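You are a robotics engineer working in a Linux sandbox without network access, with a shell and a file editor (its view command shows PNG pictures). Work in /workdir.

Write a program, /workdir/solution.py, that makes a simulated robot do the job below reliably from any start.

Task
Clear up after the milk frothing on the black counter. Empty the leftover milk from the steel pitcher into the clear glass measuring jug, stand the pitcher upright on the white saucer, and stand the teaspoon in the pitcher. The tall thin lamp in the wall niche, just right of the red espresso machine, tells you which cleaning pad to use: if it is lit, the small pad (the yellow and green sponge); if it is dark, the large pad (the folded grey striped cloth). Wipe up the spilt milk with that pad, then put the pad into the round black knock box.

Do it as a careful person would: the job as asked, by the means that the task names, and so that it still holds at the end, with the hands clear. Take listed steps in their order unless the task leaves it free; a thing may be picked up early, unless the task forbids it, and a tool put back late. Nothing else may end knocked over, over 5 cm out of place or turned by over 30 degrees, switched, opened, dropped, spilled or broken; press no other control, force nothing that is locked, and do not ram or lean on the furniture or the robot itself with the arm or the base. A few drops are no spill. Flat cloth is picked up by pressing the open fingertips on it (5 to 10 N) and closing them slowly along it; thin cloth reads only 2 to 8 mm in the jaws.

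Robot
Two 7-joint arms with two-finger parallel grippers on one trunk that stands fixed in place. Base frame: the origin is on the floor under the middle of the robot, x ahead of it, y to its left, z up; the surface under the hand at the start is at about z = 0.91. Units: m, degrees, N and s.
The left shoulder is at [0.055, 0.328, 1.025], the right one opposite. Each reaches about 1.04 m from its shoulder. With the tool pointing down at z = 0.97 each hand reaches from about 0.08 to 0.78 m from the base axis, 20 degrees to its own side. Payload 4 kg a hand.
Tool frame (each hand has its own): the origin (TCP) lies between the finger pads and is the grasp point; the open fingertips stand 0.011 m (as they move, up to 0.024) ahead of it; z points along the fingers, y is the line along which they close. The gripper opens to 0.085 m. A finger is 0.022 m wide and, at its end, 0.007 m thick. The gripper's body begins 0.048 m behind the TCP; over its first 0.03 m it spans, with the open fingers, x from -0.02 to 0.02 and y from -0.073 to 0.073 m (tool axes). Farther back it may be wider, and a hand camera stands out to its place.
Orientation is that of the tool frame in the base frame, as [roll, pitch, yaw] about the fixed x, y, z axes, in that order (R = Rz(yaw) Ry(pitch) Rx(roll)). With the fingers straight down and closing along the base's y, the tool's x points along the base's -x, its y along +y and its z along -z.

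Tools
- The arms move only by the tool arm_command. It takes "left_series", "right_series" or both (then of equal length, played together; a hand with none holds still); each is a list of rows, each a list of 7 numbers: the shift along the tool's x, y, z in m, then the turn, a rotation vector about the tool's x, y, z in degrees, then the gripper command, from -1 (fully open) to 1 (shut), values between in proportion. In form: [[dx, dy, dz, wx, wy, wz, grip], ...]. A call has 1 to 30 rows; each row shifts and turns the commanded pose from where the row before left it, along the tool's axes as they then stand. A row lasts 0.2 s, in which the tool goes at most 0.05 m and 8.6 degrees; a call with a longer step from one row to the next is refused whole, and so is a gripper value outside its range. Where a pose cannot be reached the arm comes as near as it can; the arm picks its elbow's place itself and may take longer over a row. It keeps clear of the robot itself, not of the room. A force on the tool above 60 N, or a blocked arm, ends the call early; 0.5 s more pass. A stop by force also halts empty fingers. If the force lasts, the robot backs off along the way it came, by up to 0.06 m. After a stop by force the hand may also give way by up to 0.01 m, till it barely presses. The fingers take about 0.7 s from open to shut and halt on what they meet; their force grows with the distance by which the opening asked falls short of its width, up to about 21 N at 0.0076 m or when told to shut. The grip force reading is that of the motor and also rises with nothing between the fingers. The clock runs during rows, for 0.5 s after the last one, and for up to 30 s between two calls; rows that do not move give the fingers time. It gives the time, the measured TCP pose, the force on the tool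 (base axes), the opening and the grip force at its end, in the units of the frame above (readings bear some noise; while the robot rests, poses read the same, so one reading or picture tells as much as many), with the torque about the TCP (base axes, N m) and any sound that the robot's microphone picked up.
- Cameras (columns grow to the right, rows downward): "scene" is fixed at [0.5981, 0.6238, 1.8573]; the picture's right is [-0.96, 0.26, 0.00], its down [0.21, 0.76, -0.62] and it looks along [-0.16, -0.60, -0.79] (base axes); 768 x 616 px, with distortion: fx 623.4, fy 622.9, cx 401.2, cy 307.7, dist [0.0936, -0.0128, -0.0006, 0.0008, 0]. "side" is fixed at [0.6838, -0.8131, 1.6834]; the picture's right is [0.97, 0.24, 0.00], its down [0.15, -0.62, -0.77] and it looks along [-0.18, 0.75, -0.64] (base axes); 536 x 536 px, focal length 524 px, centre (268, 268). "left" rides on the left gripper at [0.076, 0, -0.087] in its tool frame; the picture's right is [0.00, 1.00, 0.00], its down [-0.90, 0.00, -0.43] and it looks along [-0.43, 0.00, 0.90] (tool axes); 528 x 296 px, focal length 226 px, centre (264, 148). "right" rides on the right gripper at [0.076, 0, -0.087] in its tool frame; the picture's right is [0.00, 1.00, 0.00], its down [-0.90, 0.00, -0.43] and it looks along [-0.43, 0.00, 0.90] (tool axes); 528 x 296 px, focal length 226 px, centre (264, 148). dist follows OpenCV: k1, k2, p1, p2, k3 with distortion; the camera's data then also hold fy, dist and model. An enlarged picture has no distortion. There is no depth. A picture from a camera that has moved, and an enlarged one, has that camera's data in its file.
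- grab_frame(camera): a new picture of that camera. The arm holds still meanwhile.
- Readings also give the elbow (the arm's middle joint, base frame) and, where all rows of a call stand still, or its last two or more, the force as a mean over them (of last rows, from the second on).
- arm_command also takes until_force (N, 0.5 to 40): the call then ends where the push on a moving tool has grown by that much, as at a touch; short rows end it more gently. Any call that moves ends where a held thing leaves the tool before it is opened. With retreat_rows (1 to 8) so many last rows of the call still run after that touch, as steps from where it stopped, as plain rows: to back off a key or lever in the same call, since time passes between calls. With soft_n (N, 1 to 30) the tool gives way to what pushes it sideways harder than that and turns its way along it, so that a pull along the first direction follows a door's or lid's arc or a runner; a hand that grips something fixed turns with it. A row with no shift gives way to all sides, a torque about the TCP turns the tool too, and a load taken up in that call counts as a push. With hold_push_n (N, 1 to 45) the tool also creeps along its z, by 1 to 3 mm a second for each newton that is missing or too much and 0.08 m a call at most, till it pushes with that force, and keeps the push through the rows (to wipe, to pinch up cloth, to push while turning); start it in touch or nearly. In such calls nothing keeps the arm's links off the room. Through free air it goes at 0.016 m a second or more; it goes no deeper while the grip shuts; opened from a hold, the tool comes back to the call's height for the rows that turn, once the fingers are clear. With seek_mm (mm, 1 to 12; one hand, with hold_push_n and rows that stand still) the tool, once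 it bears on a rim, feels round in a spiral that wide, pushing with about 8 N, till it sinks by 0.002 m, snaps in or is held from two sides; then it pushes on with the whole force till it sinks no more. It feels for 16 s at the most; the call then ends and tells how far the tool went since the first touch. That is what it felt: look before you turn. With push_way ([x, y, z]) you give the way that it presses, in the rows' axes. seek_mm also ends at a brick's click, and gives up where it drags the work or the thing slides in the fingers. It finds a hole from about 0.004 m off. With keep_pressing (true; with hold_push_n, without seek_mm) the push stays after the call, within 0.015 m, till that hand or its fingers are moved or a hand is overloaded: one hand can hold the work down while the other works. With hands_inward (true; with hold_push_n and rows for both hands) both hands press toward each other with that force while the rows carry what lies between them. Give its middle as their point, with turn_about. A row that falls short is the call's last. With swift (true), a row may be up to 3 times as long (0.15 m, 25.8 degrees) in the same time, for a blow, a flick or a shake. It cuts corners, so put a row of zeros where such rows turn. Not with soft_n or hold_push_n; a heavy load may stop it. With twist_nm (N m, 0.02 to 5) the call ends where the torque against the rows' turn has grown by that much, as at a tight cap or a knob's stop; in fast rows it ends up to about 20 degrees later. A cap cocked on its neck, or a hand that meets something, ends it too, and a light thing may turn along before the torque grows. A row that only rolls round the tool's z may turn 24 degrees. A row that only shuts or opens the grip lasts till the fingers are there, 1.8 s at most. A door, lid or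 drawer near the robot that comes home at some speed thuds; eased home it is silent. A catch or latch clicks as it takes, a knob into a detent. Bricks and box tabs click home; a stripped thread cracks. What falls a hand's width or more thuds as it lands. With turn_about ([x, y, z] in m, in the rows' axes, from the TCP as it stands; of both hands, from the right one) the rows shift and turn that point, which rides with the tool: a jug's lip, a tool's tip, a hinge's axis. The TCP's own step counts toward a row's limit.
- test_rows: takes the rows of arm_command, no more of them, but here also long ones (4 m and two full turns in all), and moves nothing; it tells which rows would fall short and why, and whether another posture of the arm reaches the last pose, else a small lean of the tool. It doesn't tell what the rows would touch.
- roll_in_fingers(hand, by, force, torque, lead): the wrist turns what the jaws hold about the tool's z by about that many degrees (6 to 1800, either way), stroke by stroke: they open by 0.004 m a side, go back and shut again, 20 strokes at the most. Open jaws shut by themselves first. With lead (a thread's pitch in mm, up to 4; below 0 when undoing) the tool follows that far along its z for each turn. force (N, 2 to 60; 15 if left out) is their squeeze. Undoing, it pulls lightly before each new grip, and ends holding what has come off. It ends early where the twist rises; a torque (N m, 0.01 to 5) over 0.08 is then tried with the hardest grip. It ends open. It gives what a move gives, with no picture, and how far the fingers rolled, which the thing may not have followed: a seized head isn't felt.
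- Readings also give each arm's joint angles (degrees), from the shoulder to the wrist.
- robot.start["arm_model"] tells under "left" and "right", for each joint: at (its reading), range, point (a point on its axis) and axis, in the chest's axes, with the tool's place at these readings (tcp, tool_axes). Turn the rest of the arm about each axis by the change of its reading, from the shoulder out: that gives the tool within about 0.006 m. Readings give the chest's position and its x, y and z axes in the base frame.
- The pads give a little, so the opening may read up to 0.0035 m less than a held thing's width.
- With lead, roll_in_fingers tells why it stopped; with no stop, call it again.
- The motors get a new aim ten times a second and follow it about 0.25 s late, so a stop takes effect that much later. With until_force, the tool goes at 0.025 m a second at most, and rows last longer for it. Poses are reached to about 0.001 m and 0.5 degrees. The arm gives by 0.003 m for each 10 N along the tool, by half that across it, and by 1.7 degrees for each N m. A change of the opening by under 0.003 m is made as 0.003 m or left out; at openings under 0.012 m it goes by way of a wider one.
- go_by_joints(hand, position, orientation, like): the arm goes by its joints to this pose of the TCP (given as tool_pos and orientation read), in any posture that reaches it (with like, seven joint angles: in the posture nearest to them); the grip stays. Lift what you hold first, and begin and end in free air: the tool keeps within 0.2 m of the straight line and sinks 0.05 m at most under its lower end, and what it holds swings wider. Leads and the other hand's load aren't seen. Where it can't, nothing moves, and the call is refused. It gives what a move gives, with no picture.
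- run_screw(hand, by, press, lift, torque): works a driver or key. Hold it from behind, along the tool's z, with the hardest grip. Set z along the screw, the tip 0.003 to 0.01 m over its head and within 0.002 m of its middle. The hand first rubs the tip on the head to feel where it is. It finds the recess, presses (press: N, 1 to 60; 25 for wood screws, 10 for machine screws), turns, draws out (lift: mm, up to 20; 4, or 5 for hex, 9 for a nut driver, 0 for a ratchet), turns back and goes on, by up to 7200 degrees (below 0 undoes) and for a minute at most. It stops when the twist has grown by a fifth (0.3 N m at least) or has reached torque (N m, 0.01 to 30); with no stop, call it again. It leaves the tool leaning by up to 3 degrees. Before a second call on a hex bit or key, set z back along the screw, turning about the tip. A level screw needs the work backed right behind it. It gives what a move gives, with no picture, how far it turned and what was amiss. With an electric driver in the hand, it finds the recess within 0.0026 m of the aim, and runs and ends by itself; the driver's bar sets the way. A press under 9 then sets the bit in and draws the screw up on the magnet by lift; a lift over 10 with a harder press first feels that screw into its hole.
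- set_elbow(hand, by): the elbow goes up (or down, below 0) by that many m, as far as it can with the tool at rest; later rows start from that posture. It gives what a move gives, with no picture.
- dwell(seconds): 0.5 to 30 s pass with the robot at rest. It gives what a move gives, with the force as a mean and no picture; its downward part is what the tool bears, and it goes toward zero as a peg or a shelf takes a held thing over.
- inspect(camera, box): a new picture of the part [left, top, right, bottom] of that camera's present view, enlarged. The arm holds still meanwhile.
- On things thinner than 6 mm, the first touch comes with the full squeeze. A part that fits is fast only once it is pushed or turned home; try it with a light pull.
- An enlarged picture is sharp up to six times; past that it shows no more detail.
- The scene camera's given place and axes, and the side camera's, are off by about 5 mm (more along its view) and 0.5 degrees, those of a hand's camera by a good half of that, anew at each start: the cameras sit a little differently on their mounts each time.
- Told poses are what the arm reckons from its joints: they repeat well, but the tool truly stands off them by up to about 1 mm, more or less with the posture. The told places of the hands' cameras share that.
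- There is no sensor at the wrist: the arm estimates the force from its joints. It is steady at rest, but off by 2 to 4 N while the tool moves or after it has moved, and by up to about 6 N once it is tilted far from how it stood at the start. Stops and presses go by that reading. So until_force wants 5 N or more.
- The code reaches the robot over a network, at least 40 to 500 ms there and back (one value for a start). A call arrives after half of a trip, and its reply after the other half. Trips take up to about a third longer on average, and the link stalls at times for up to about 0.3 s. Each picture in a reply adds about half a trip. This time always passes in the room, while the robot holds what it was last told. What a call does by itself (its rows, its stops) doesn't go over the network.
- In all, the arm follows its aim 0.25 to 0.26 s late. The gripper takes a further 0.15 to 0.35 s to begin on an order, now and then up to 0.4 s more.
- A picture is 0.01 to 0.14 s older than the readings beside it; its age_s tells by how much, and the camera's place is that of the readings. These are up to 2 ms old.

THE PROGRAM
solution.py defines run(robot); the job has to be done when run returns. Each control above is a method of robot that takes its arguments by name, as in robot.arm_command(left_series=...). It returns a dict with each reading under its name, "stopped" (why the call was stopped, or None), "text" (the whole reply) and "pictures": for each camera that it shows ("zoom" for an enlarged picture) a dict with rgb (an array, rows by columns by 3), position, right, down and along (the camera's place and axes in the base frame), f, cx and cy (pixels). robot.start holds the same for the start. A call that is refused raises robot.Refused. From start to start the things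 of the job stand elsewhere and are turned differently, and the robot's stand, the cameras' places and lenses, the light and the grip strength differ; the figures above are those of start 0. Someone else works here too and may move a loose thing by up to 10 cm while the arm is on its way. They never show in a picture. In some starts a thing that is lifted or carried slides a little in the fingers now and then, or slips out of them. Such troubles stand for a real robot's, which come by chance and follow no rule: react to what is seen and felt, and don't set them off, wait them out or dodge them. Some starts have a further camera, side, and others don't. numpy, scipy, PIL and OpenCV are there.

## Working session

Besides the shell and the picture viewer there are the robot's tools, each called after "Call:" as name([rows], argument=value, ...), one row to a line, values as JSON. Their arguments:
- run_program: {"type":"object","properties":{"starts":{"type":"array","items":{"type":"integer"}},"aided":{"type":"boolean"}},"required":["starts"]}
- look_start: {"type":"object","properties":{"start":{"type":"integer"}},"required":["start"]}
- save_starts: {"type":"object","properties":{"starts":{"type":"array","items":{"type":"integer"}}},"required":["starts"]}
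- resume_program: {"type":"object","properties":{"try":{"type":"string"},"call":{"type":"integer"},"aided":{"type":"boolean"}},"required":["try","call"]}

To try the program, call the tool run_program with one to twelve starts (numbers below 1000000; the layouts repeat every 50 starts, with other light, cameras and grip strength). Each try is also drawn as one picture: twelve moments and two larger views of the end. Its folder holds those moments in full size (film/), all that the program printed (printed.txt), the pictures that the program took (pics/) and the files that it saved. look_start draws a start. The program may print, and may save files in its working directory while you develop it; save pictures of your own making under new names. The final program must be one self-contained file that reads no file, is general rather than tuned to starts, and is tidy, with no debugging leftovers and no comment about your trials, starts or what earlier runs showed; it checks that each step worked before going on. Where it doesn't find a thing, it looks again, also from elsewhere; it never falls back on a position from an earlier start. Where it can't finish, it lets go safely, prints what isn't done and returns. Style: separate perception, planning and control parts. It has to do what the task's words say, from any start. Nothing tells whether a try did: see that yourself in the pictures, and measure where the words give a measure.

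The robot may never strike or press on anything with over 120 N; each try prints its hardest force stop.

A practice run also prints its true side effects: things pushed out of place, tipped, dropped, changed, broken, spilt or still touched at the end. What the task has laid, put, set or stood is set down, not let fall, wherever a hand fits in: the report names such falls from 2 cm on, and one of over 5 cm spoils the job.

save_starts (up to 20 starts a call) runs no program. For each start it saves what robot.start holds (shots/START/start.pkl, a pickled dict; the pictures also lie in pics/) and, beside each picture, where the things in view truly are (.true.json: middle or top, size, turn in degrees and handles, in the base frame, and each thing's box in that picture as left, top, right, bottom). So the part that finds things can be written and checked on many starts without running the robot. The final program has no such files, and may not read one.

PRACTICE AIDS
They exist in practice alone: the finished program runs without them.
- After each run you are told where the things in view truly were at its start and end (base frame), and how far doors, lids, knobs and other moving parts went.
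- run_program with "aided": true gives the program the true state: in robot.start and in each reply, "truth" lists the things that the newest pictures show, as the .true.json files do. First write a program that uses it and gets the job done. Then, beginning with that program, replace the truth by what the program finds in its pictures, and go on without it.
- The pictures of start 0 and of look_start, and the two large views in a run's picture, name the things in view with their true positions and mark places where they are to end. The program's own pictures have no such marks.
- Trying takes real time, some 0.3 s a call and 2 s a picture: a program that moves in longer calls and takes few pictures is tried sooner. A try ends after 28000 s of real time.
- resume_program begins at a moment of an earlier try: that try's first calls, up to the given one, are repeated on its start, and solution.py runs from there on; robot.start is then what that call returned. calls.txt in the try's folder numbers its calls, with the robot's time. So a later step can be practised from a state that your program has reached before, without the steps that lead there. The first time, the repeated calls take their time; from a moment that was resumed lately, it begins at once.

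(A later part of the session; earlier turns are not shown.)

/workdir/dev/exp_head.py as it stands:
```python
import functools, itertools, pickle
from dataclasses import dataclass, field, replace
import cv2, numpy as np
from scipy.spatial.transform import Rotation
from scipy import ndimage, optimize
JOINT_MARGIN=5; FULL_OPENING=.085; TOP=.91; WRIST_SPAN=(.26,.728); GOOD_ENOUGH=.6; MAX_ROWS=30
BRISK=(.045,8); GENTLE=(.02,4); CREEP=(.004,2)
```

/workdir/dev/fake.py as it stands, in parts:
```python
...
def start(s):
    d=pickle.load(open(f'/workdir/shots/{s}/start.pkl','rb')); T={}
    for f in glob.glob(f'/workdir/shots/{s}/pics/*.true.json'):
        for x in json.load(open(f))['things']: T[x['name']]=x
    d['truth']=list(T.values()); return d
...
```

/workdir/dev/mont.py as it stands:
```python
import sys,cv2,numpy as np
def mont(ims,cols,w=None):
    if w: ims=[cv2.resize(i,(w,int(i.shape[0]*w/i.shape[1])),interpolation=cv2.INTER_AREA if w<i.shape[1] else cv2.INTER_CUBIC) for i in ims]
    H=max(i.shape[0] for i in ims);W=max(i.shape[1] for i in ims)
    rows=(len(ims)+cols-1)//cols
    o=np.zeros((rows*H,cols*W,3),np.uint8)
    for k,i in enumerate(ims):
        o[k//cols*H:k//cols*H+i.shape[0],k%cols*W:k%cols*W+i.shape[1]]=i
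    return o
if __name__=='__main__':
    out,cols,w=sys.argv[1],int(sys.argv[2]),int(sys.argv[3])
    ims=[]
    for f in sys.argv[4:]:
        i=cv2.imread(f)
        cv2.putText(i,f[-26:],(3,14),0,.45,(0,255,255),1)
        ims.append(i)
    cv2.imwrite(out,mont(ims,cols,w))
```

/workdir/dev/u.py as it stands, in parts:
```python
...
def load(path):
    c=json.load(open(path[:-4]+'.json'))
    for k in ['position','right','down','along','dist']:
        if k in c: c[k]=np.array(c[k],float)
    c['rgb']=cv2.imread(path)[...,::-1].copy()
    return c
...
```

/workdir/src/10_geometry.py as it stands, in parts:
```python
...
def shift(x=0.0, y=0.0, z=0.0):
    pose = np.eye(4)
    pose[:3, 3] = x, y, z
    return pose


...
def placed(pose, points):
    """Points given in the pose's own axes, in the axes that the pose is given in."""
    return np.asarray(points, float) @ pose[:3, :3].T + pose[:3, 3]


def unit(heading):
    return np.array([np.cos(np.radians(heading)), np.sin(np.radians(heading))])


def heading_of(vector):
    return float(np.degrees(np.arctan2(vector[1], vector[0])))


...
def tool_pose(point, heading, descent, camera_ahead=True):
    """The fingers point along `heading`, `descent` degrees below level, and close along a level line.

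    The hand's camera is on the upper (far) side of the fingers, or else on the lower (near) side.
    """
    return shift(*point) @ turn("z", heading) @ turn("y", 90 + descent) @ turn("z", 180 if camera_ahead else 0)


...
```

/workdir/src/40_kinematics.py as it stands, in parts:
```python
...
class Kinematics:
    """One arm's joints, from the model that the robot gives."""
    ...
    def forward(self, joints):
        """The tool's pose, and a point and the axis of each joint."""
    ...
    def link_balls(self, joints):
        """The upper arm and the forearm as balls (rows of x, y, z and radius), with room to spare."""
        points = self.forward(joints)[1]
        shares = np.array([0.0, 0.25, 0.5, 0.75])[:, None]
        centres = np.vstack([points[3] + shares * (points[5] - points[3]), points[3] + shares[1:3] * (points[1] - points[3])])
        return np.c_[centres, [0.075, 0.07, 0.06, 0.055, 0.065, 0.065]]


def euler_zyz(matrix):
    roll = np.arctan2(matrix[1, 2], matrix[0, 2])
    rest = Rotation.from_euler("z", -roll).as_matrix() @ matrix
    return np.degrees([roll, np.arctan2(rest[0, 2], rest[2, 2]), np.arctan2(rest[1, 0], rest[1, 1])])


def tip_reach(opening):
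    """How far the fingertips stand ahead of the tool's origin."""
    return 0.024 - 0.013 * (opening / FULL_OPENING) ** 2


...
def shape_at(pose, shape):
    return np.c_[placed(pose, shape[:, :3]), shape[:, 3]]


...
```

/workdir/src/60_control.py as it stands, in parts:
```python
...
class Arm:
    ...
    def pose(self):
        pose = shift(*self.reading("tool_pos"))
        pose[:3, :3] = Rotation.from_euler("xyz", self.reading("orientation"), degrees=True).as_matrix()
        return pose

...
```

```bash
cd /workdir
ls runs/015_start1; python3 - <<'E'
import pickle,sys,cv2,numpy as np,glob
sys.path.insert(0,'dev'); from mont import mont
ims=[]
for s in [1,2,3,5,6,7,8,11,12,13,21,32]:
    L=pickle.load(open(glob.glob(f'runs/015_start{s}/**/log.pkl',recursive=True)[0],'rb'))
    for k in ('lamp','lampzoom'):
        im=L[k]['pic']['rgb'][::-1,::-1,::-1].copy(); cv2.putText(im,str(s),(3,20),0,.7,(255,255,0),2); ims.append(im)
cv2.imwrite('dev/m.png',mont(ims,4,450))
E
```

```text
calls.txt
film
film.png
log.pkl
pics
printed.txt
solution.py
```

View /workdir/dev/m.png

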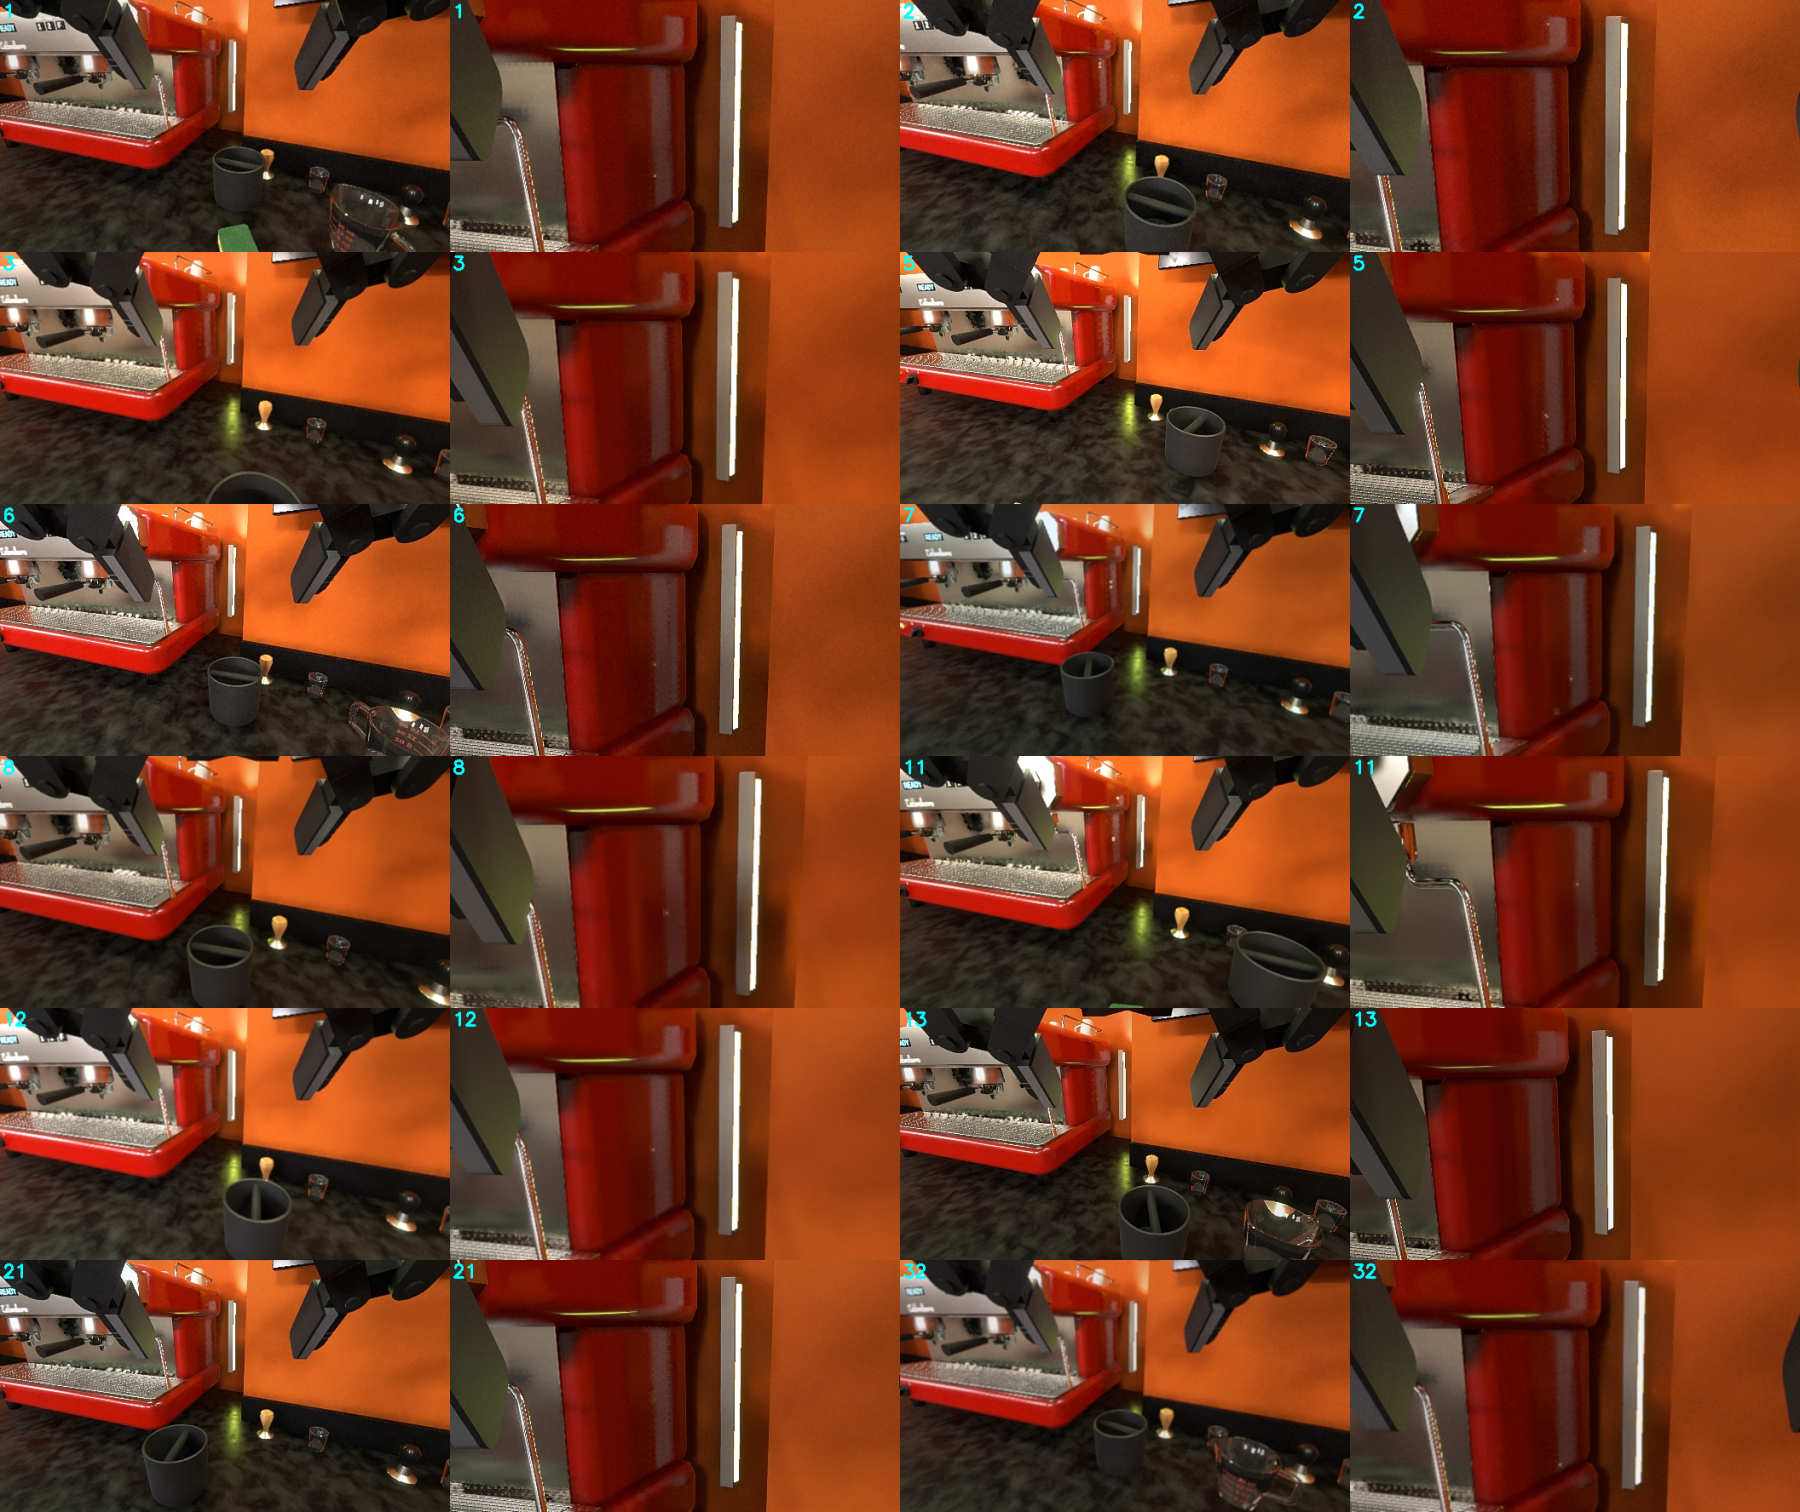

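```bash
cd /workdir; python3 - <<'E'
import json,glob,sys,cv2,numpy as np
sys.path.insert(0,'dev'); from u import *
ims=[]
for s in range(40):
    im=cv2.imread(f'shots/{s}/pics/000_left.png')[150:,200:480].copy(); cv2.putText(im,str(s),(3,20),0,.7,(255,255,0),2); ims.append(im)
cv2.imwrite('dev/m.png',mont(ims,7))
from collections import Counter
print(Counter(tuple(x['name'] for x in json.load(open(f'shots/{s}/pics/000_side.true.json'))['things'])[:7] for s in range(40)))
E
```

```text
Counter({('milk pitcher', 'measuring jug', 'saucer', 'teaspoon', 'sponge', 'knock box', 'bar cloth'): 25, ('milk pitcher', 'measuring jug', 'saucer', 'teaspoon', 'sponge', 'knock box'): 15})
```

View /workdir/dev/m.png

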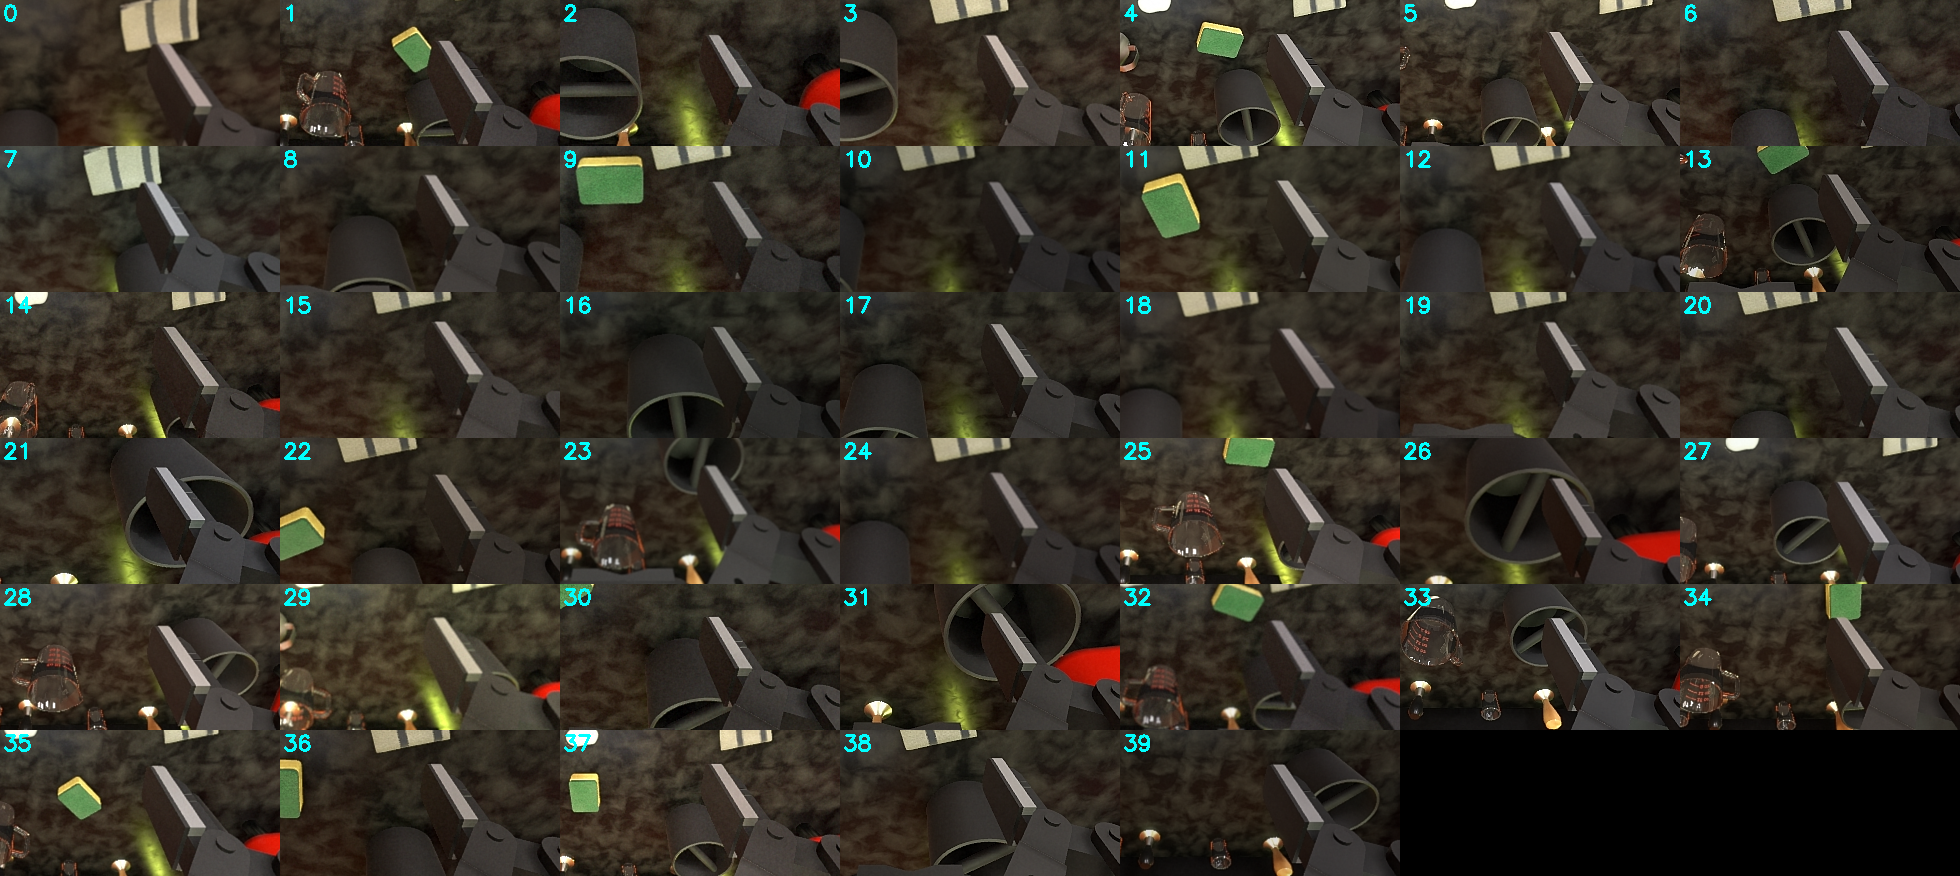

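```bash
cd /workdir
python3 - <<'E'
import pickle,sys,cv2,numpy as np,glob
sys.path.insert(0,'dev'); from mont import mont
ims=[]
for s in [1,8,12]:
    L=pickle.load(open(f'runs/015_start{s}/log.pkl','rb'))
    for k in ('left','right','scene','side'):
        im=L[k]['pic']['rgb'][...,::-1].copy(); cv2.putText(im,str(s)+k,(3,20),0,.7,(255,255,0),2); ims.append(cv2.resize(im,None,fx=330/im.shape[0],fy=330/im.shape[0],interpolation=cv2.INTER_AREA))
rows=[np.hstack(ims[i:i+4]) for i in (0,4,8)]
cv2.imwrite('dev/m.png',mont(rows,1))
E
```

```text
(no output)
```

View /workdir/dev/m.png

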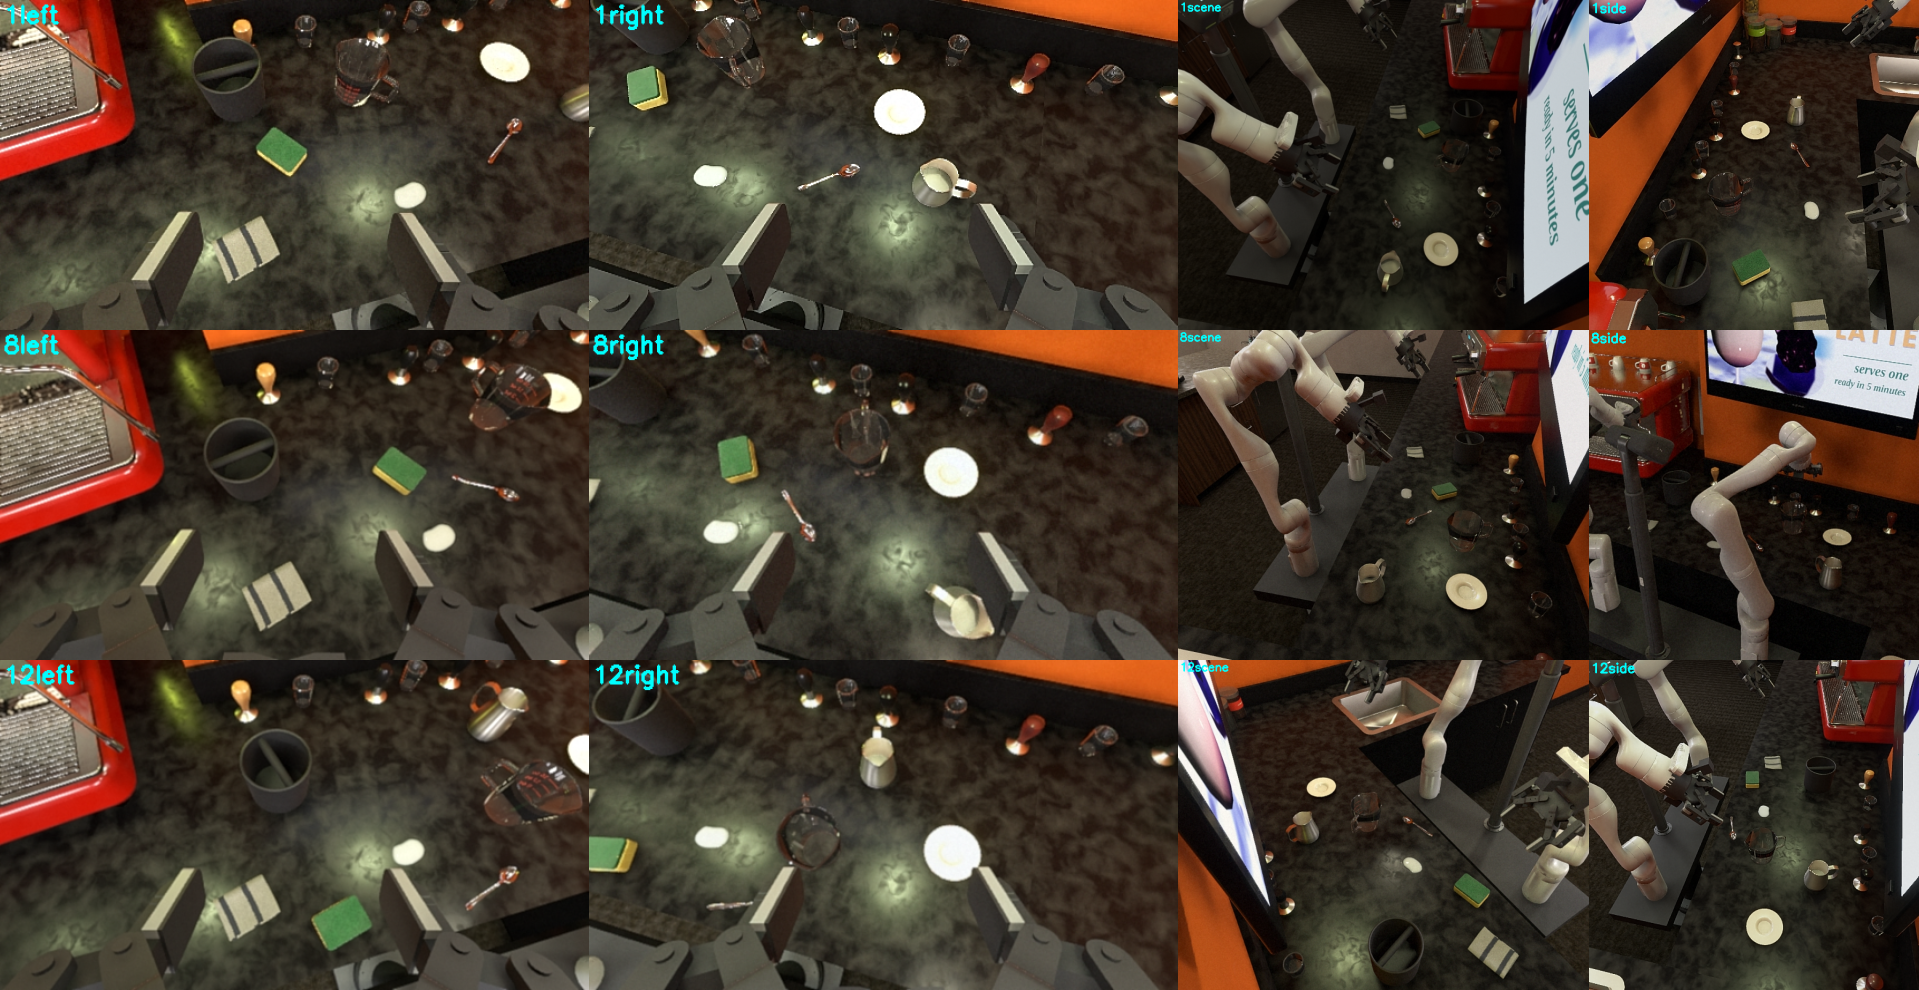

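```bash
cd /workdir; python3 - <<'E'
import pickle,sys,cv2,numpy as np,glob
sys.path.insert(0,'dev'); from mont import mont
ims=[]
for s in [1,8,12,7,32]:
    L=pickle.load(open(f'runs/015_start{s}/log.pkl','rb'))
    for k in ('left:measuring jug','right:measuring jug','scene:measuring jug','side:measuring jug','right:milk pitcher','scene:milk pitcher'):
        im=L[k]['pic']['rgb'][...,::-1]; H,W=im.shape[:2]; m=int(H*.42); im=cv2.resize(im[H//2-m:H//2+m,W//2-m:W//2+m],(310,310),interpolation=cv2.INTER_AREA)
        im=(255*(im/255.)**.7).astype('u1'); ims.append(im)
cv2.imwrite('dev/m.png',mont(ims,6))
p=L['scene:measuring jug']['pic']; print({k:(v if k!='rgb' else v.shape) for k,v in p.items()}); p=L['scene']['pic']; print({k:(v if k!='rgb' else v.shape) for k,v in p.items()})
E
```

```text
{'position': array([ 0.5631, -0.692 ,  1.9062]), 'right': array([0.9869, 0.1611, 0.    ]), 'down': array([ 0.1262, -0.7731, -0.6216]), 'along': array([-0.1001,  0.6135, -0.7833]), 'f': 2860.8, 'cx': -335.1, 'cy': 331.8, 'age_s': 0.036, 'rgb': (614, 768, 3)}
{'position': array([ 0.5631, -0.692 ,  1.9062]), 'right': array([0.9869, 0.1611, 0.    ]), 'down': array([ 0.1262, -0.7731, -0.6216]), 'along': array([-0.1001,  0.6135, -0.7833]), 'f': 518.6, 'cx': 401.2, 'cy': 307.7, 'fy': 518.1, 'dist': array([ 0.0936, -0.0128, -0.0006,  0.0008,  0.    ]), 'model': 'radial', 'age_s': 0.04, 'rgb': (616, 768, 3)}
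```

View /workdir/dev/m.png

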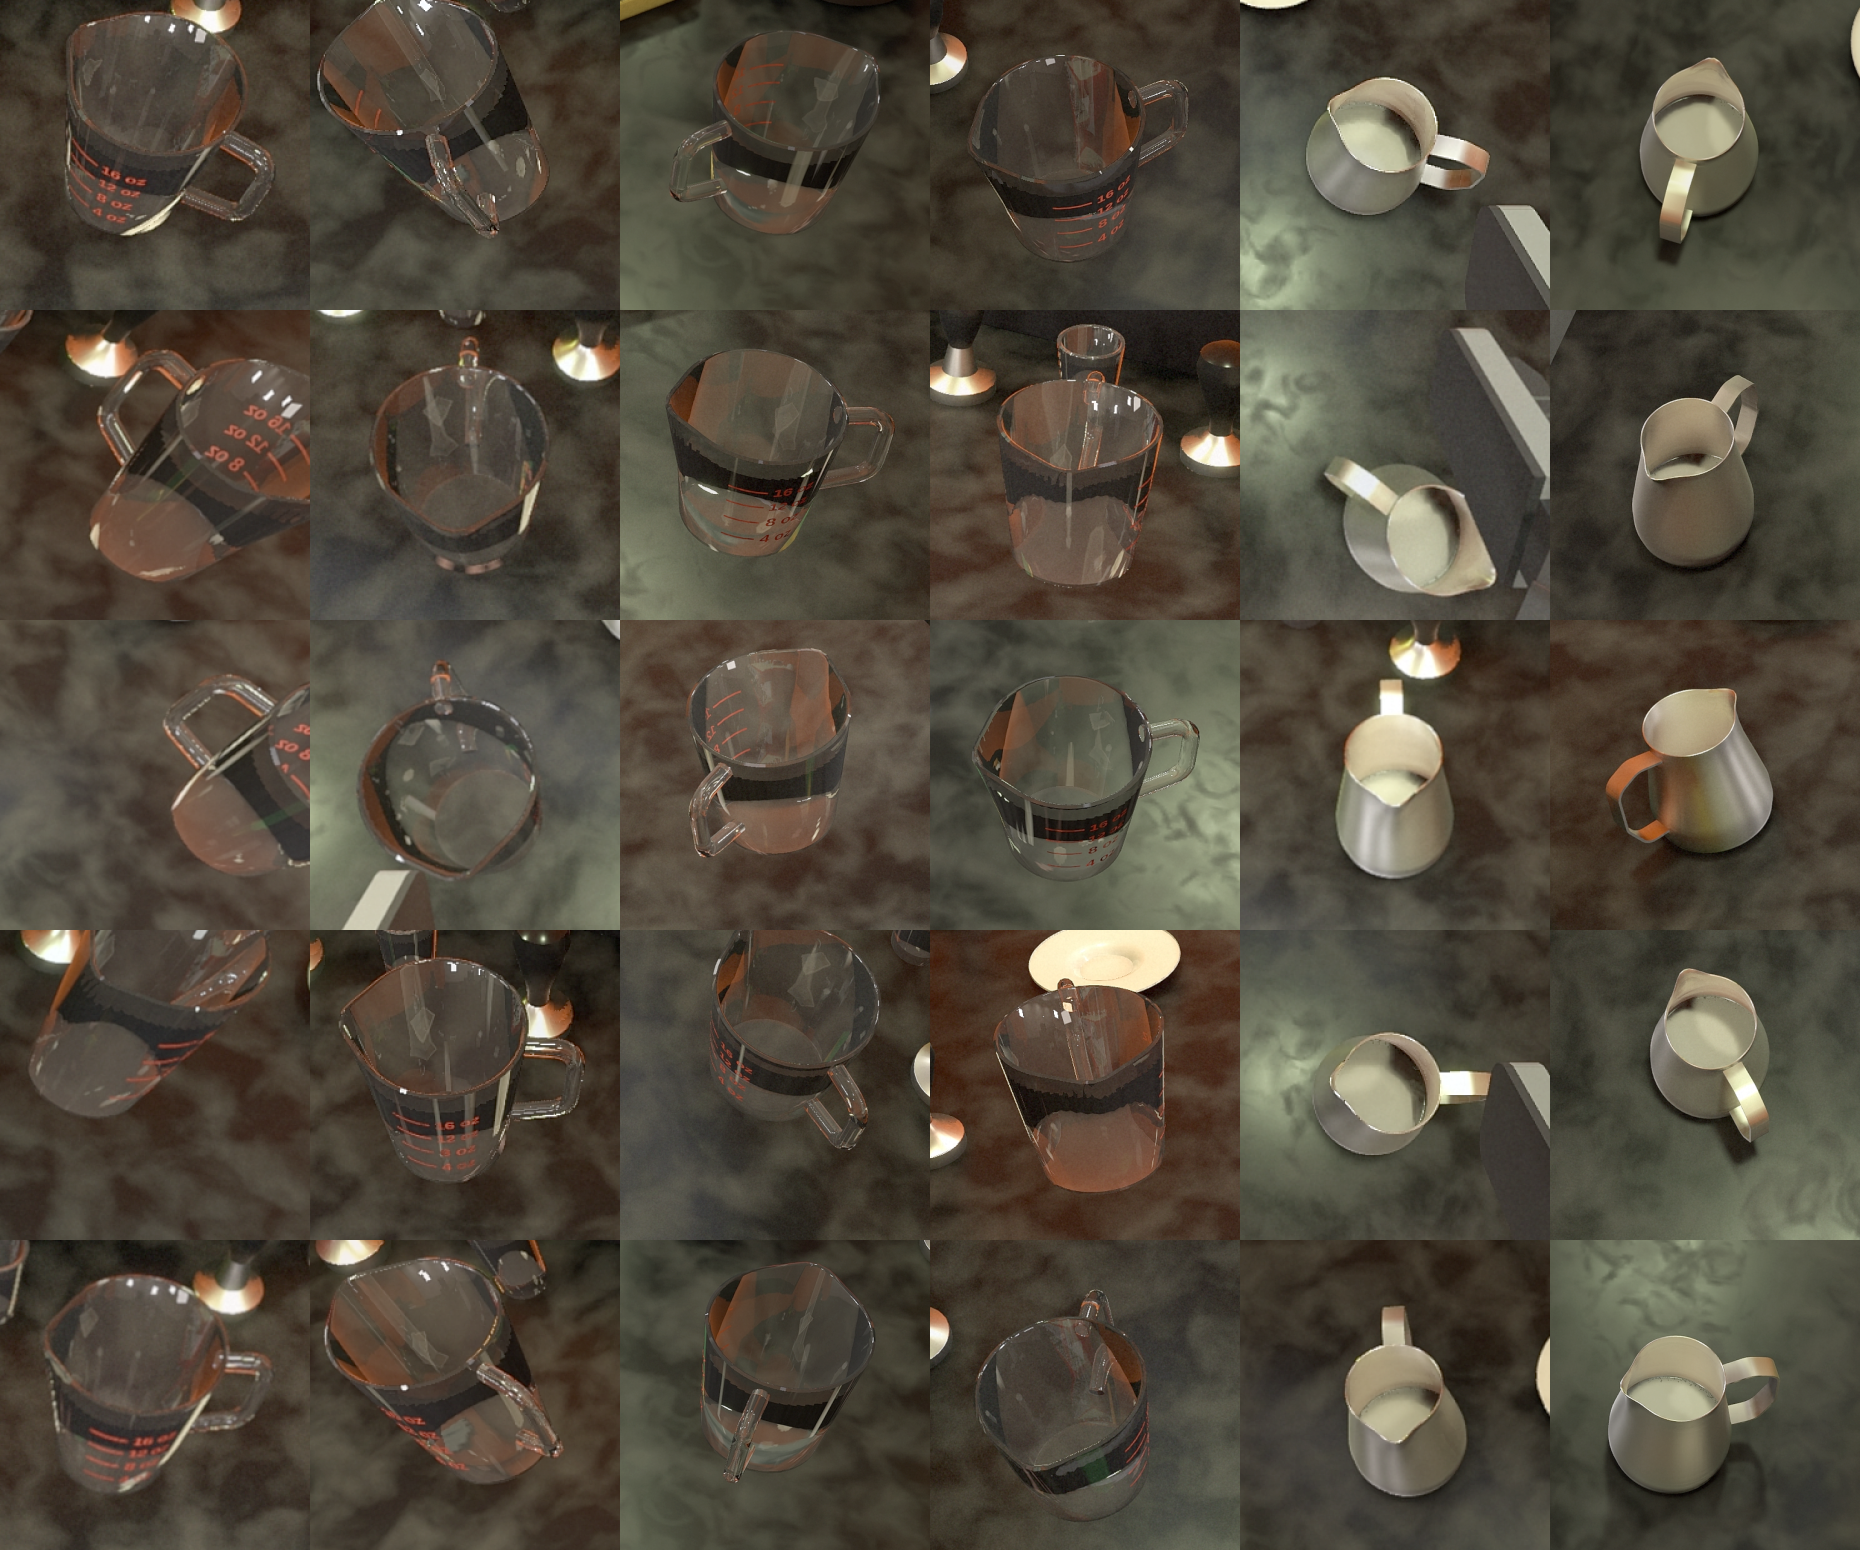

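```bash
cd /workdir; cat > src/20_views.py <<'E'
# ---------------------------------------------------------------- perception: pictures and cameras

class Grid:
    """Cells over a part of the counter; the columns run along x and the rows along y."""

    def __init__(self, low, high, step):
        self.low, self.step = np.array(low, float), step
        self.x, self.y = np.meshgrid(*(np.arange(a, b + step / 2, step) for a, b in zip(low, high)))

    @classmethod
    def around(cls, centre, reach, step):
        return cls(np.array(centre[:2]) - reach, np.array(centre[:2]) + reach, step)

    def points(self, height):
        return np.stack([self.x, self.y, np.full_like(self.x, height)], -1)

    def place(self, cells):
        return self.low + self.step * np.asarray(cells, float)


class View:
    """A picture, the pose of its camera, and the parts of it that the robot does not hide."""

    def __init__(self, camera, picture, mount, limbs):
        self.camera, self.rgb = camera, picture["rgb"]
        self.told = shift(*picture["position"])
        axes = np.array([picture[name] for name in ("right", "down", "along")]).T
        self.told[:3, :3] = Rotation.from_matrix(axes).as_matrix()
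        self.pose = self.told @ mount
        self.focal = np.array([picture["f"], picture.get("fy", picture["f"])])
        self.centre = np.array([picture["cx"], picture["cy"]])
        self.distortion = picture.get("dist", np.zeros(5))
        self.size = np.array(self.rgb.shape[1::-1])
        self.clear = np.ones(self.rgb.shape[:2], np.uint8)
        for limb in limbs:
            self.hide(limb)

    def project(self, points):
        """The pixels at which points appear, and their depths."""
        local = (np.asarray(points, float) - self.pose[:3, 3]) @ self.pose[:3, :3]
        depth = local[..., 2]
        x, y = (np.clip(local[..., axis] / np.maximum(depth, 0.01), -1.6, 1.6) for axis in (0, 1))
        if np.any(self.distortion):
            k1, k2, p1, p2, k3 = self.distortion
            r2 = np.minimum(x * x + y * y, 2.0)
            radial = 1 + r2 * (k1 + r2 * (k2 + r2 * k3))
            x, y = x * radial + 2 * p1 * x * y + p2 * (r2 + 2 * x * x), y * radial + p1 * (r2 + 2 * y * y) + 2 * p2 * x * y
        return np.stack([x, y], -1) * self.focal + self.centre, depth

    def hide(self, limb):
        """Marks what lies behind a limb, which is given as a chain of balls."""
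        ring = np.array([unit(angle) for angle in range(0, 360, 30)])
        outlines = []
        for *centre, radius in limb:
            sight = centre - self.pose[:3, 3]
            if sight @ self.pose[:3, 2] > radius:
                across = np.linalg.svd(sight[None])[2][1:]
                outlines.append(self.project(centre + radius * 1.1 * ring @ across)[0])
        for outline, following in zip(outlines, outlines[1:] or outlines):
            cv2.fillConvexPoly(self.clear, cv2.convexHull(np.vstack([outline, following]).astype(np.int32)), 0)

    def sample(self, points, step):
        """The colours at a grid of points that lie `step` apart, and where they are in sight."""
        pixels, depth = self.project(points)
        pixels = (pixels - 0.5).astype(np.float32)
        fineness = step * self.focal[0] / max(np.median(depth), 0.1)
        rgb = self.rgb.astype(np.float32) / 255
        if fineness > 1.2:
            rgb = cv2.GaussianBlur(rgb, (0, 0), 0.4 * fineness)
        seen = cv2.remap(self.clear, pixels, None, cv2.INTER_NEAREST) * (depth > 0.03)
        return cv2.remap(rgb, pixels, None, cv2.INTER_LINEAR, borderMode=cv2.BORDER_REPLICATE), seen > 0

    def sight_of(self, point, reach):
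        """The share of a level disc round a point that is in sight."""
        disc = Grid.around(point, reach, reach / 3).points(point[2])
        pixels, depth = self.project(disc)
        seen = cv2.remap(self.clear, pixels.astype(np.float32), None, cv2.INTER_NEAREST) * (depth > 0.03)
        return float(seen[np.linalg.norm(disc - point, axis=-1) <= reach].mean())

    def box_round(self, point, reach):
        """The part of the picture that shows a ball round a point, or None where that is most of it."""
        pixel, depth = self.project(point)
        half = max(self.focal[0] * reach / max(depth, 0.01), self.size.min() / 12) * self.size / self.size.min()
        if half[0] > 0.42 * self.size[0]:
            return None
        pixel = np.clip(pixel, half, self.size - half)
        return np.r_[pixel - half, pixel + half].clip(0, np.tile(self.size, 2)).tolist()


def counter_pattern(view, grid):
    """The counter's mottling as a view shows it from above, and where it shows."""
    rgb, seen = view.sample(grid.points(TOP), grid.step)
    level = np.log(rgb[..., 0] + 0.5 * rgb[..., 1] + 0.05)
    pattern = cv2.GaussianBlur(level, (0, 0), 1.0) - cv2.GaussianBlur(level, (0, 0), 4.0)
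    return np.tanh(pattern / 0.12), seen


def pattern_shifts(first, second, search, half=14):
    """Cells at which two views show the same piece of pattern, and by how many cells it lies apart in them."""
    (pattern, seen), (other, other_seen), found = first, second, []
    both = cv2.erode((seen & other_seen).astype(np.uint8), np.ones((2 * half + 1,) * 2, np.uint8))
    rim = half + search
    for row, column in itertools.product(*(range(rim, size - rim, 18) for size in pattern.shape)):
        if both[row, column]:
            piece = pattern[row - half:row + half + 1, column - half:column + half + 1]
            likeness = cv2.matchTemplate(other[row - rim:row + rim + 1, column - rim:column + rim + 1], piece, cv2.TM_CCOEFF_NORMED)
            cell, best = peak(likeness)
            if best > 0.65 and np.abs(cell - search).max() < search:
                found.append((column, row, *(cell - search)))
    return np.array(found).reshape(-1, 4)


def peak(scores):
    """The column and row of the highest score, to a fraction of a cell, and that score."""
    _, best, _, (column, row) = cv2.minMaxLoc(scores)
    return np.array([summit(scores[row], column), summit(scores[:, column], row)]), best


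def summit(values, index):
    if not 0 < index < len(values) - 1:
        return float(index)
    before, middle, after = values[index - 1:index + 2]
    return index + float(np.clip((after - before) / max(2 * (2 * middle - before - after), 1e-9), -0.5, 0.5))


def mount_effect(view, points):
    """How points that a view sees on the counter shift with a shift and a turn of its camera."""
    rays, axes = points - view.pose[:3, 3], view.pose[:3, :3].T
    moves = np.concatenate([np.tile(axes, (len(rays), 1, 1)), np.cross(axes, rays[:, None])], axis=1)
    return (moves - moves[..., 2:] * (rays / rays[:, 2:])[:, None])[..., :2].transpose(0, 2, 1)


def calibrate(views):
    """How each camera sits on its mount, such that all views agree on the counter's pattern."""
    cameras = sorted({view.camera for view in views})
    mounts = {camera: np.eye(4) for camera in cameras}
    play = np.array([[0.005] * 3 + [0.009] * 3 if camera not in SIDES else [0.003] * 3 + [0.005] * 3 for camera in cameras]).ravel()
    errors, grid = np.zeros(len(play)), Grid((0.22, -0.75), (0.92, 0.65), 0.0025)
    for search in (14, 4):
        patterns = [counter_pattern(view, grid) for view in views]
        effects, shifts = [np.zeros((0, 2, len(play)))], [np.zeros((0, 2))]
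        for (a, first), (b, second) in itertools.combinations(zip(views, patterns), 2):
            found = pattern_shifts(first, second, search)
            points = np.c_[grid.place(found[:, :2]), np.full(len(found), TOP)]
            effect = np.zeros((len(found), 2, len(cameras), 6))
            effect[:, :, cameras.index(a.camera)] += mount_effect(a, points)
            effect[:, :, cameras.index(b.camera)] -= mount_effect(b, points)
            effects.append(effect.reshape(len(found), 2, len(play)))
            shifts.append(grid.step * found[:, 2:] + effects[-1] @ errors)
        effects, shifts = np.concatenate(effects), np.concatenate(shifts)
        for scatter in np.geomspace(search * grid.step / 2, 0.001, 10):
            weights = 1 / (1 + np.square((effects @ errors - shifts) / scatter).sum(1)) ** 2 / 0.003 ** 2
            normal = np.einsum("n,nik,nil->kl", weights, effects, effects, optimize=True) + np.diag(play ** -2.0)
            errors = np.linalg.solve(normal, np.einsum("n,nik,ni->k", weights, effects, shifts))
        for camera, error in zip(cameras, errors.reshape(-1, 6)):
            mounts[camera] = shift(*error[:3])
            mounts[camera][:3, :3] = Rotation.from_rotvec(error[3:]).as_matrix()
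        for view in views:
            view.pose = view.told @ mounts[view.camera]
    return mounts


E
cat >> dev/exp_head.py <<'E'
SIDES=("left","right")
E
cat > dev/per.py <<'E'
"""offline perception helpers"""
import pickle,json,glob,sys,time
sys.path.insert(0,'/workdir/dev')
from mont import mont
exec(open('/workdir/dev/exp_head.py').read())
for f in sorted(glob.glob('/workdir/src/[1-4]*.py')): exec(compile(open(f).read(),f,'exec'))
S12=[1,2,3,5,6,7,8,11,12,13,21,32]
np.set_printoptions(precision=4,suppress=True,linewidth=170)
def truth(s):
    T={}
    for f in glob.glob(f'/workdir/shots/{s}/pics/*.true.json'):
        for x in json.load(open(f))['things']: T[x['name']]=x
    o={}
    t=T['milk pitcher']; o['pitcher']=(*(t['centre'][:2]+.0175*unit(t['yaw'])),t['yaw'])
    t=T['measuring jug']; o['jug']=(*(t['centre'][:2]+.0215*unit(t['yaw'])),t['yaw'])
    for k,n in (('saucer','saucer'),('spoon','teaspoon'),('box','knock box')): t=T[n]; o[k]=(*t['centre'][:2],t['yaw'])
    for k,n in (('sponge','sponge'),('cloth','bar cloth')):
        if n in T:
            t=T[n]; C=np.array(t['corners']); a,b=C[1]-C[0],C[2]-C[1]
            o[k]=(*C[:,:2].mean(0),heading_of(a if np.hypot(*a[:2])>np.hypot(*b[:2]) else b))
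    return o
def limbs_of(start,rd):
    L=[]
    for h in SIDES: L+=Kinematics(start,h).limbs(np.radians(rd[h+'_joint angles']),rd[h+'_opening'])
    return L
def start_views(s):
    d=pickle.load(open(f'/workdir/shots/{s}/start.pkl','rb')); L=limbs_of(d,d)
    return d,[View(n,p,np.eye(4),L) for n,p in d['pictures'].items()]
def survey(s,side=True):
    d,V0=start_views(s); log=pickle.load(open(f'/workdir/runs/015_start{s}/log.pkl','rb'))
    mk=lambda k,cam,m=np.eye(4): View(cam,log[k]['pic'],m,limbs_of(d,log[k]['readings']))
    names=[n for n in d['pictures'] if side or n!='side']
    V1=[mk(n,n) for n in names]
    V0=[v for v in V0 if v.camera in names]
    mounts=calibrate([v for v in V0 if v.camera in SIDES]+[mk('lamp','left')]+V1)
    for v in V0: v.pose=v.told@mounts[v.camera]
    Z={k:mk(k,k.split(':')[0],mounts[k.split(':')[0]]) for k in log if ':' in k and k.split(':')[0] in names}
    Z['lamp']=mk('lampzoom','left',mounts['left']); Z['lampwide']=mk('lamp','left',mounts['left'])
    return V0,V1,Z,mounts
E
python3 - <<'E'
import re
p='/workdir/src/40_kinematics.py'; s=open(p).read()
s=s.replace('''def euler_zyz(matrix):''','''    def limbs(self, joints, opening):
        """The arm, the hand and its fingers as chains of balls that cover them in a picture."""
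        tool, points, _ = self.forward(joints)
        half, tip = opening / 2, tip_reach(opening)
        arm = np.c_[[points[0] - [0, 0, 0.3], points[1], points[3], points[5], placed(tool, (0, 0, -0.11))], [0.055] * 4 + [0.042]]
        parts = [[(0.078, 0, -0.10, 0.03), (0.055, 0, -0.15, 0.05), (-0.038, 0, -0.103, 0.026)]]
        parts += [[(0, side * (half + 0.004), tip - 0.005, 0.015), (0, side * (half + 0.008), tip - 0.04, 0.018),
                   (0, side * (0.04 + 0.3 * half), -0.06, 0.022), (0, 0, -0.06, 0.02)] for side in (1, -1)]
        return [arm] + [shape_at(tool, np.array(part)) for part in parts]


def euler_zyz(matrix):''').replace('''0.065, 0.065]]


    def limbs''','''0.065, 0.065]]

    def limbs''')
open(p,'w').write(s)
E
cat > /tmp/t2.py <<'E'
exec(open('/workdir/dev/per.py').read())
ims=[]
for s in S12:
    t=time.time(); V0,V1,Z,m=survey(s); t=time.time()-t
    T=truth(s); out=[]
    for v in V0+V1:
        g=Grid.around(T['saucer'],.08,.001); rgb,seen=v.sample(g.points(.927),.001); w=(rgb.min(2)>.35)
        if seen.mean()>.99:
            c=max(cv2.findContours(w.astype('u1'),0,1)[0],key=cv2.contourArea); (x,y),r=cv2.minEnclosingCircle(c)
            out.append(np.round((g.place((x,y))-T['saucer'][:2])*1000,1).tolist())
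    print(s,round(t,1),np.round(m['left'][:3,3]*1000,1),np.round(m['right'][:3,3]*1000,1),out)
    if s in(1,8):
        for v in V1+V0[:0]+[x for x in V0 if x.camera in SIDES]:
            im=v.rgb[...,::-1].copy(); im[v.clear==0]=im[v.clear==0]//2+np.array([90,0,0],'u1'); ims.append(cv2.resize(im,(480,300)))
cv2.imwrite('/workdir/dev/m.png',mont(ims,4))
E
python3 /tmp/t2.py
```

```text
1 2.2 [-1.  -1.4  7.1] [1.6 1.3 2. ] [[1.7, -1.6], [1.4, 1.3], [1.8, -1.7], [0.9, -0.0], [1.1, 2.0], [0.8, 1.0]]
2 2.3 [-0.2 -0.6 -4.6] [-1.4  1.3  1.6] [[0.9, 3.6], [0.7, -0.1], [1.0, 3.4], [-0.2, 1.1], [0.6, -0.0]]
3 3.0 [ 1.  -0.4 -4.3] [ 3.1  1.4 -2.8] [[-0.4, -1.2], [-0.7, 1.3], [-0.5, -1.2], [-1.4, -0.4], [-1.6, 2.1], [-0.4, 1.3]]
5 2.4 [-1.9  0.4 -5.6] [0.4 1.9 1.7] [[0.4, 0.5], [1.3, -2.8], [0.6, 0.7], [-0.2, -1.9], [0.2, 0.6], [1.0, -2.9]]
6 3.6 [-2.2  2.5  1.6] [1.  1.3 0.1] [[-1.5, 2.0], [-2.4, -2.1], [-1.5, 2.0], [-3.2, -0.8], [-2.9, 3.0], [-2.4, -2.1]]
7 2.5 [ 2.1 -0.7 -1.3] [-1.6 -4.4 -1.6] [[0.9, -1.0], [0.5, 1.8], [1.0, -1.4], [0.3, -0.1], [-0.4, 1.3], [0.5, 1.8]]
8 1.9 [ 1.3  2.1 -3.9] [ 1.3  0.8 -2.5] [[-0.3, -3.1], [-3.3, -3.4], [-0.5, -2.8], [-0.1, -1.6], [-2.5, -2.4]]
11 2.0 [-1.6 -1.1  1.2] [ 0.4 -2.4  0.3] [[0.1, 0.6], [-0.8, -1.7], [0.3, 0.6], [-1.7, 0.1], [-1.7, 1.9], [-0.8, -1.7]]
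12 2.3 [ 1.3 -1.2 -0.6] [-1.5 -2.2 -6.5] [[2.3, 4.7], [1.2, 0.6], [2.1, 4.8], [1.2, 0.6]]
13 2.4 [ 0.3  2.2 -5. ] [-3.9 -0.1  1.6] [[2.1, 2.7], [-15.5, 11.5], [2.4, 2.7], [1.6, -0.7], [1.9, 2.9], [-14.6, 12.6]]
21 1.8 [-1.4  3.1  0.1] [ 0.3 -1.1 -2.5] [[0.9, -1.0], [-0.6, -1.4], [1.4, -2.1], [1.2, 1.5], [1.1, 2.9], [-0.6, -1.4]]
32 2.0 [-3.6 -2.4 -8.6] [ 0.4  0.1 -6.1] [[0.1, -2.4], [-0.7, 0.7], [0.1, -2.4], [-0.9, -1.8], [-18.5, 17.2], [-0.3, 0.8]]
```

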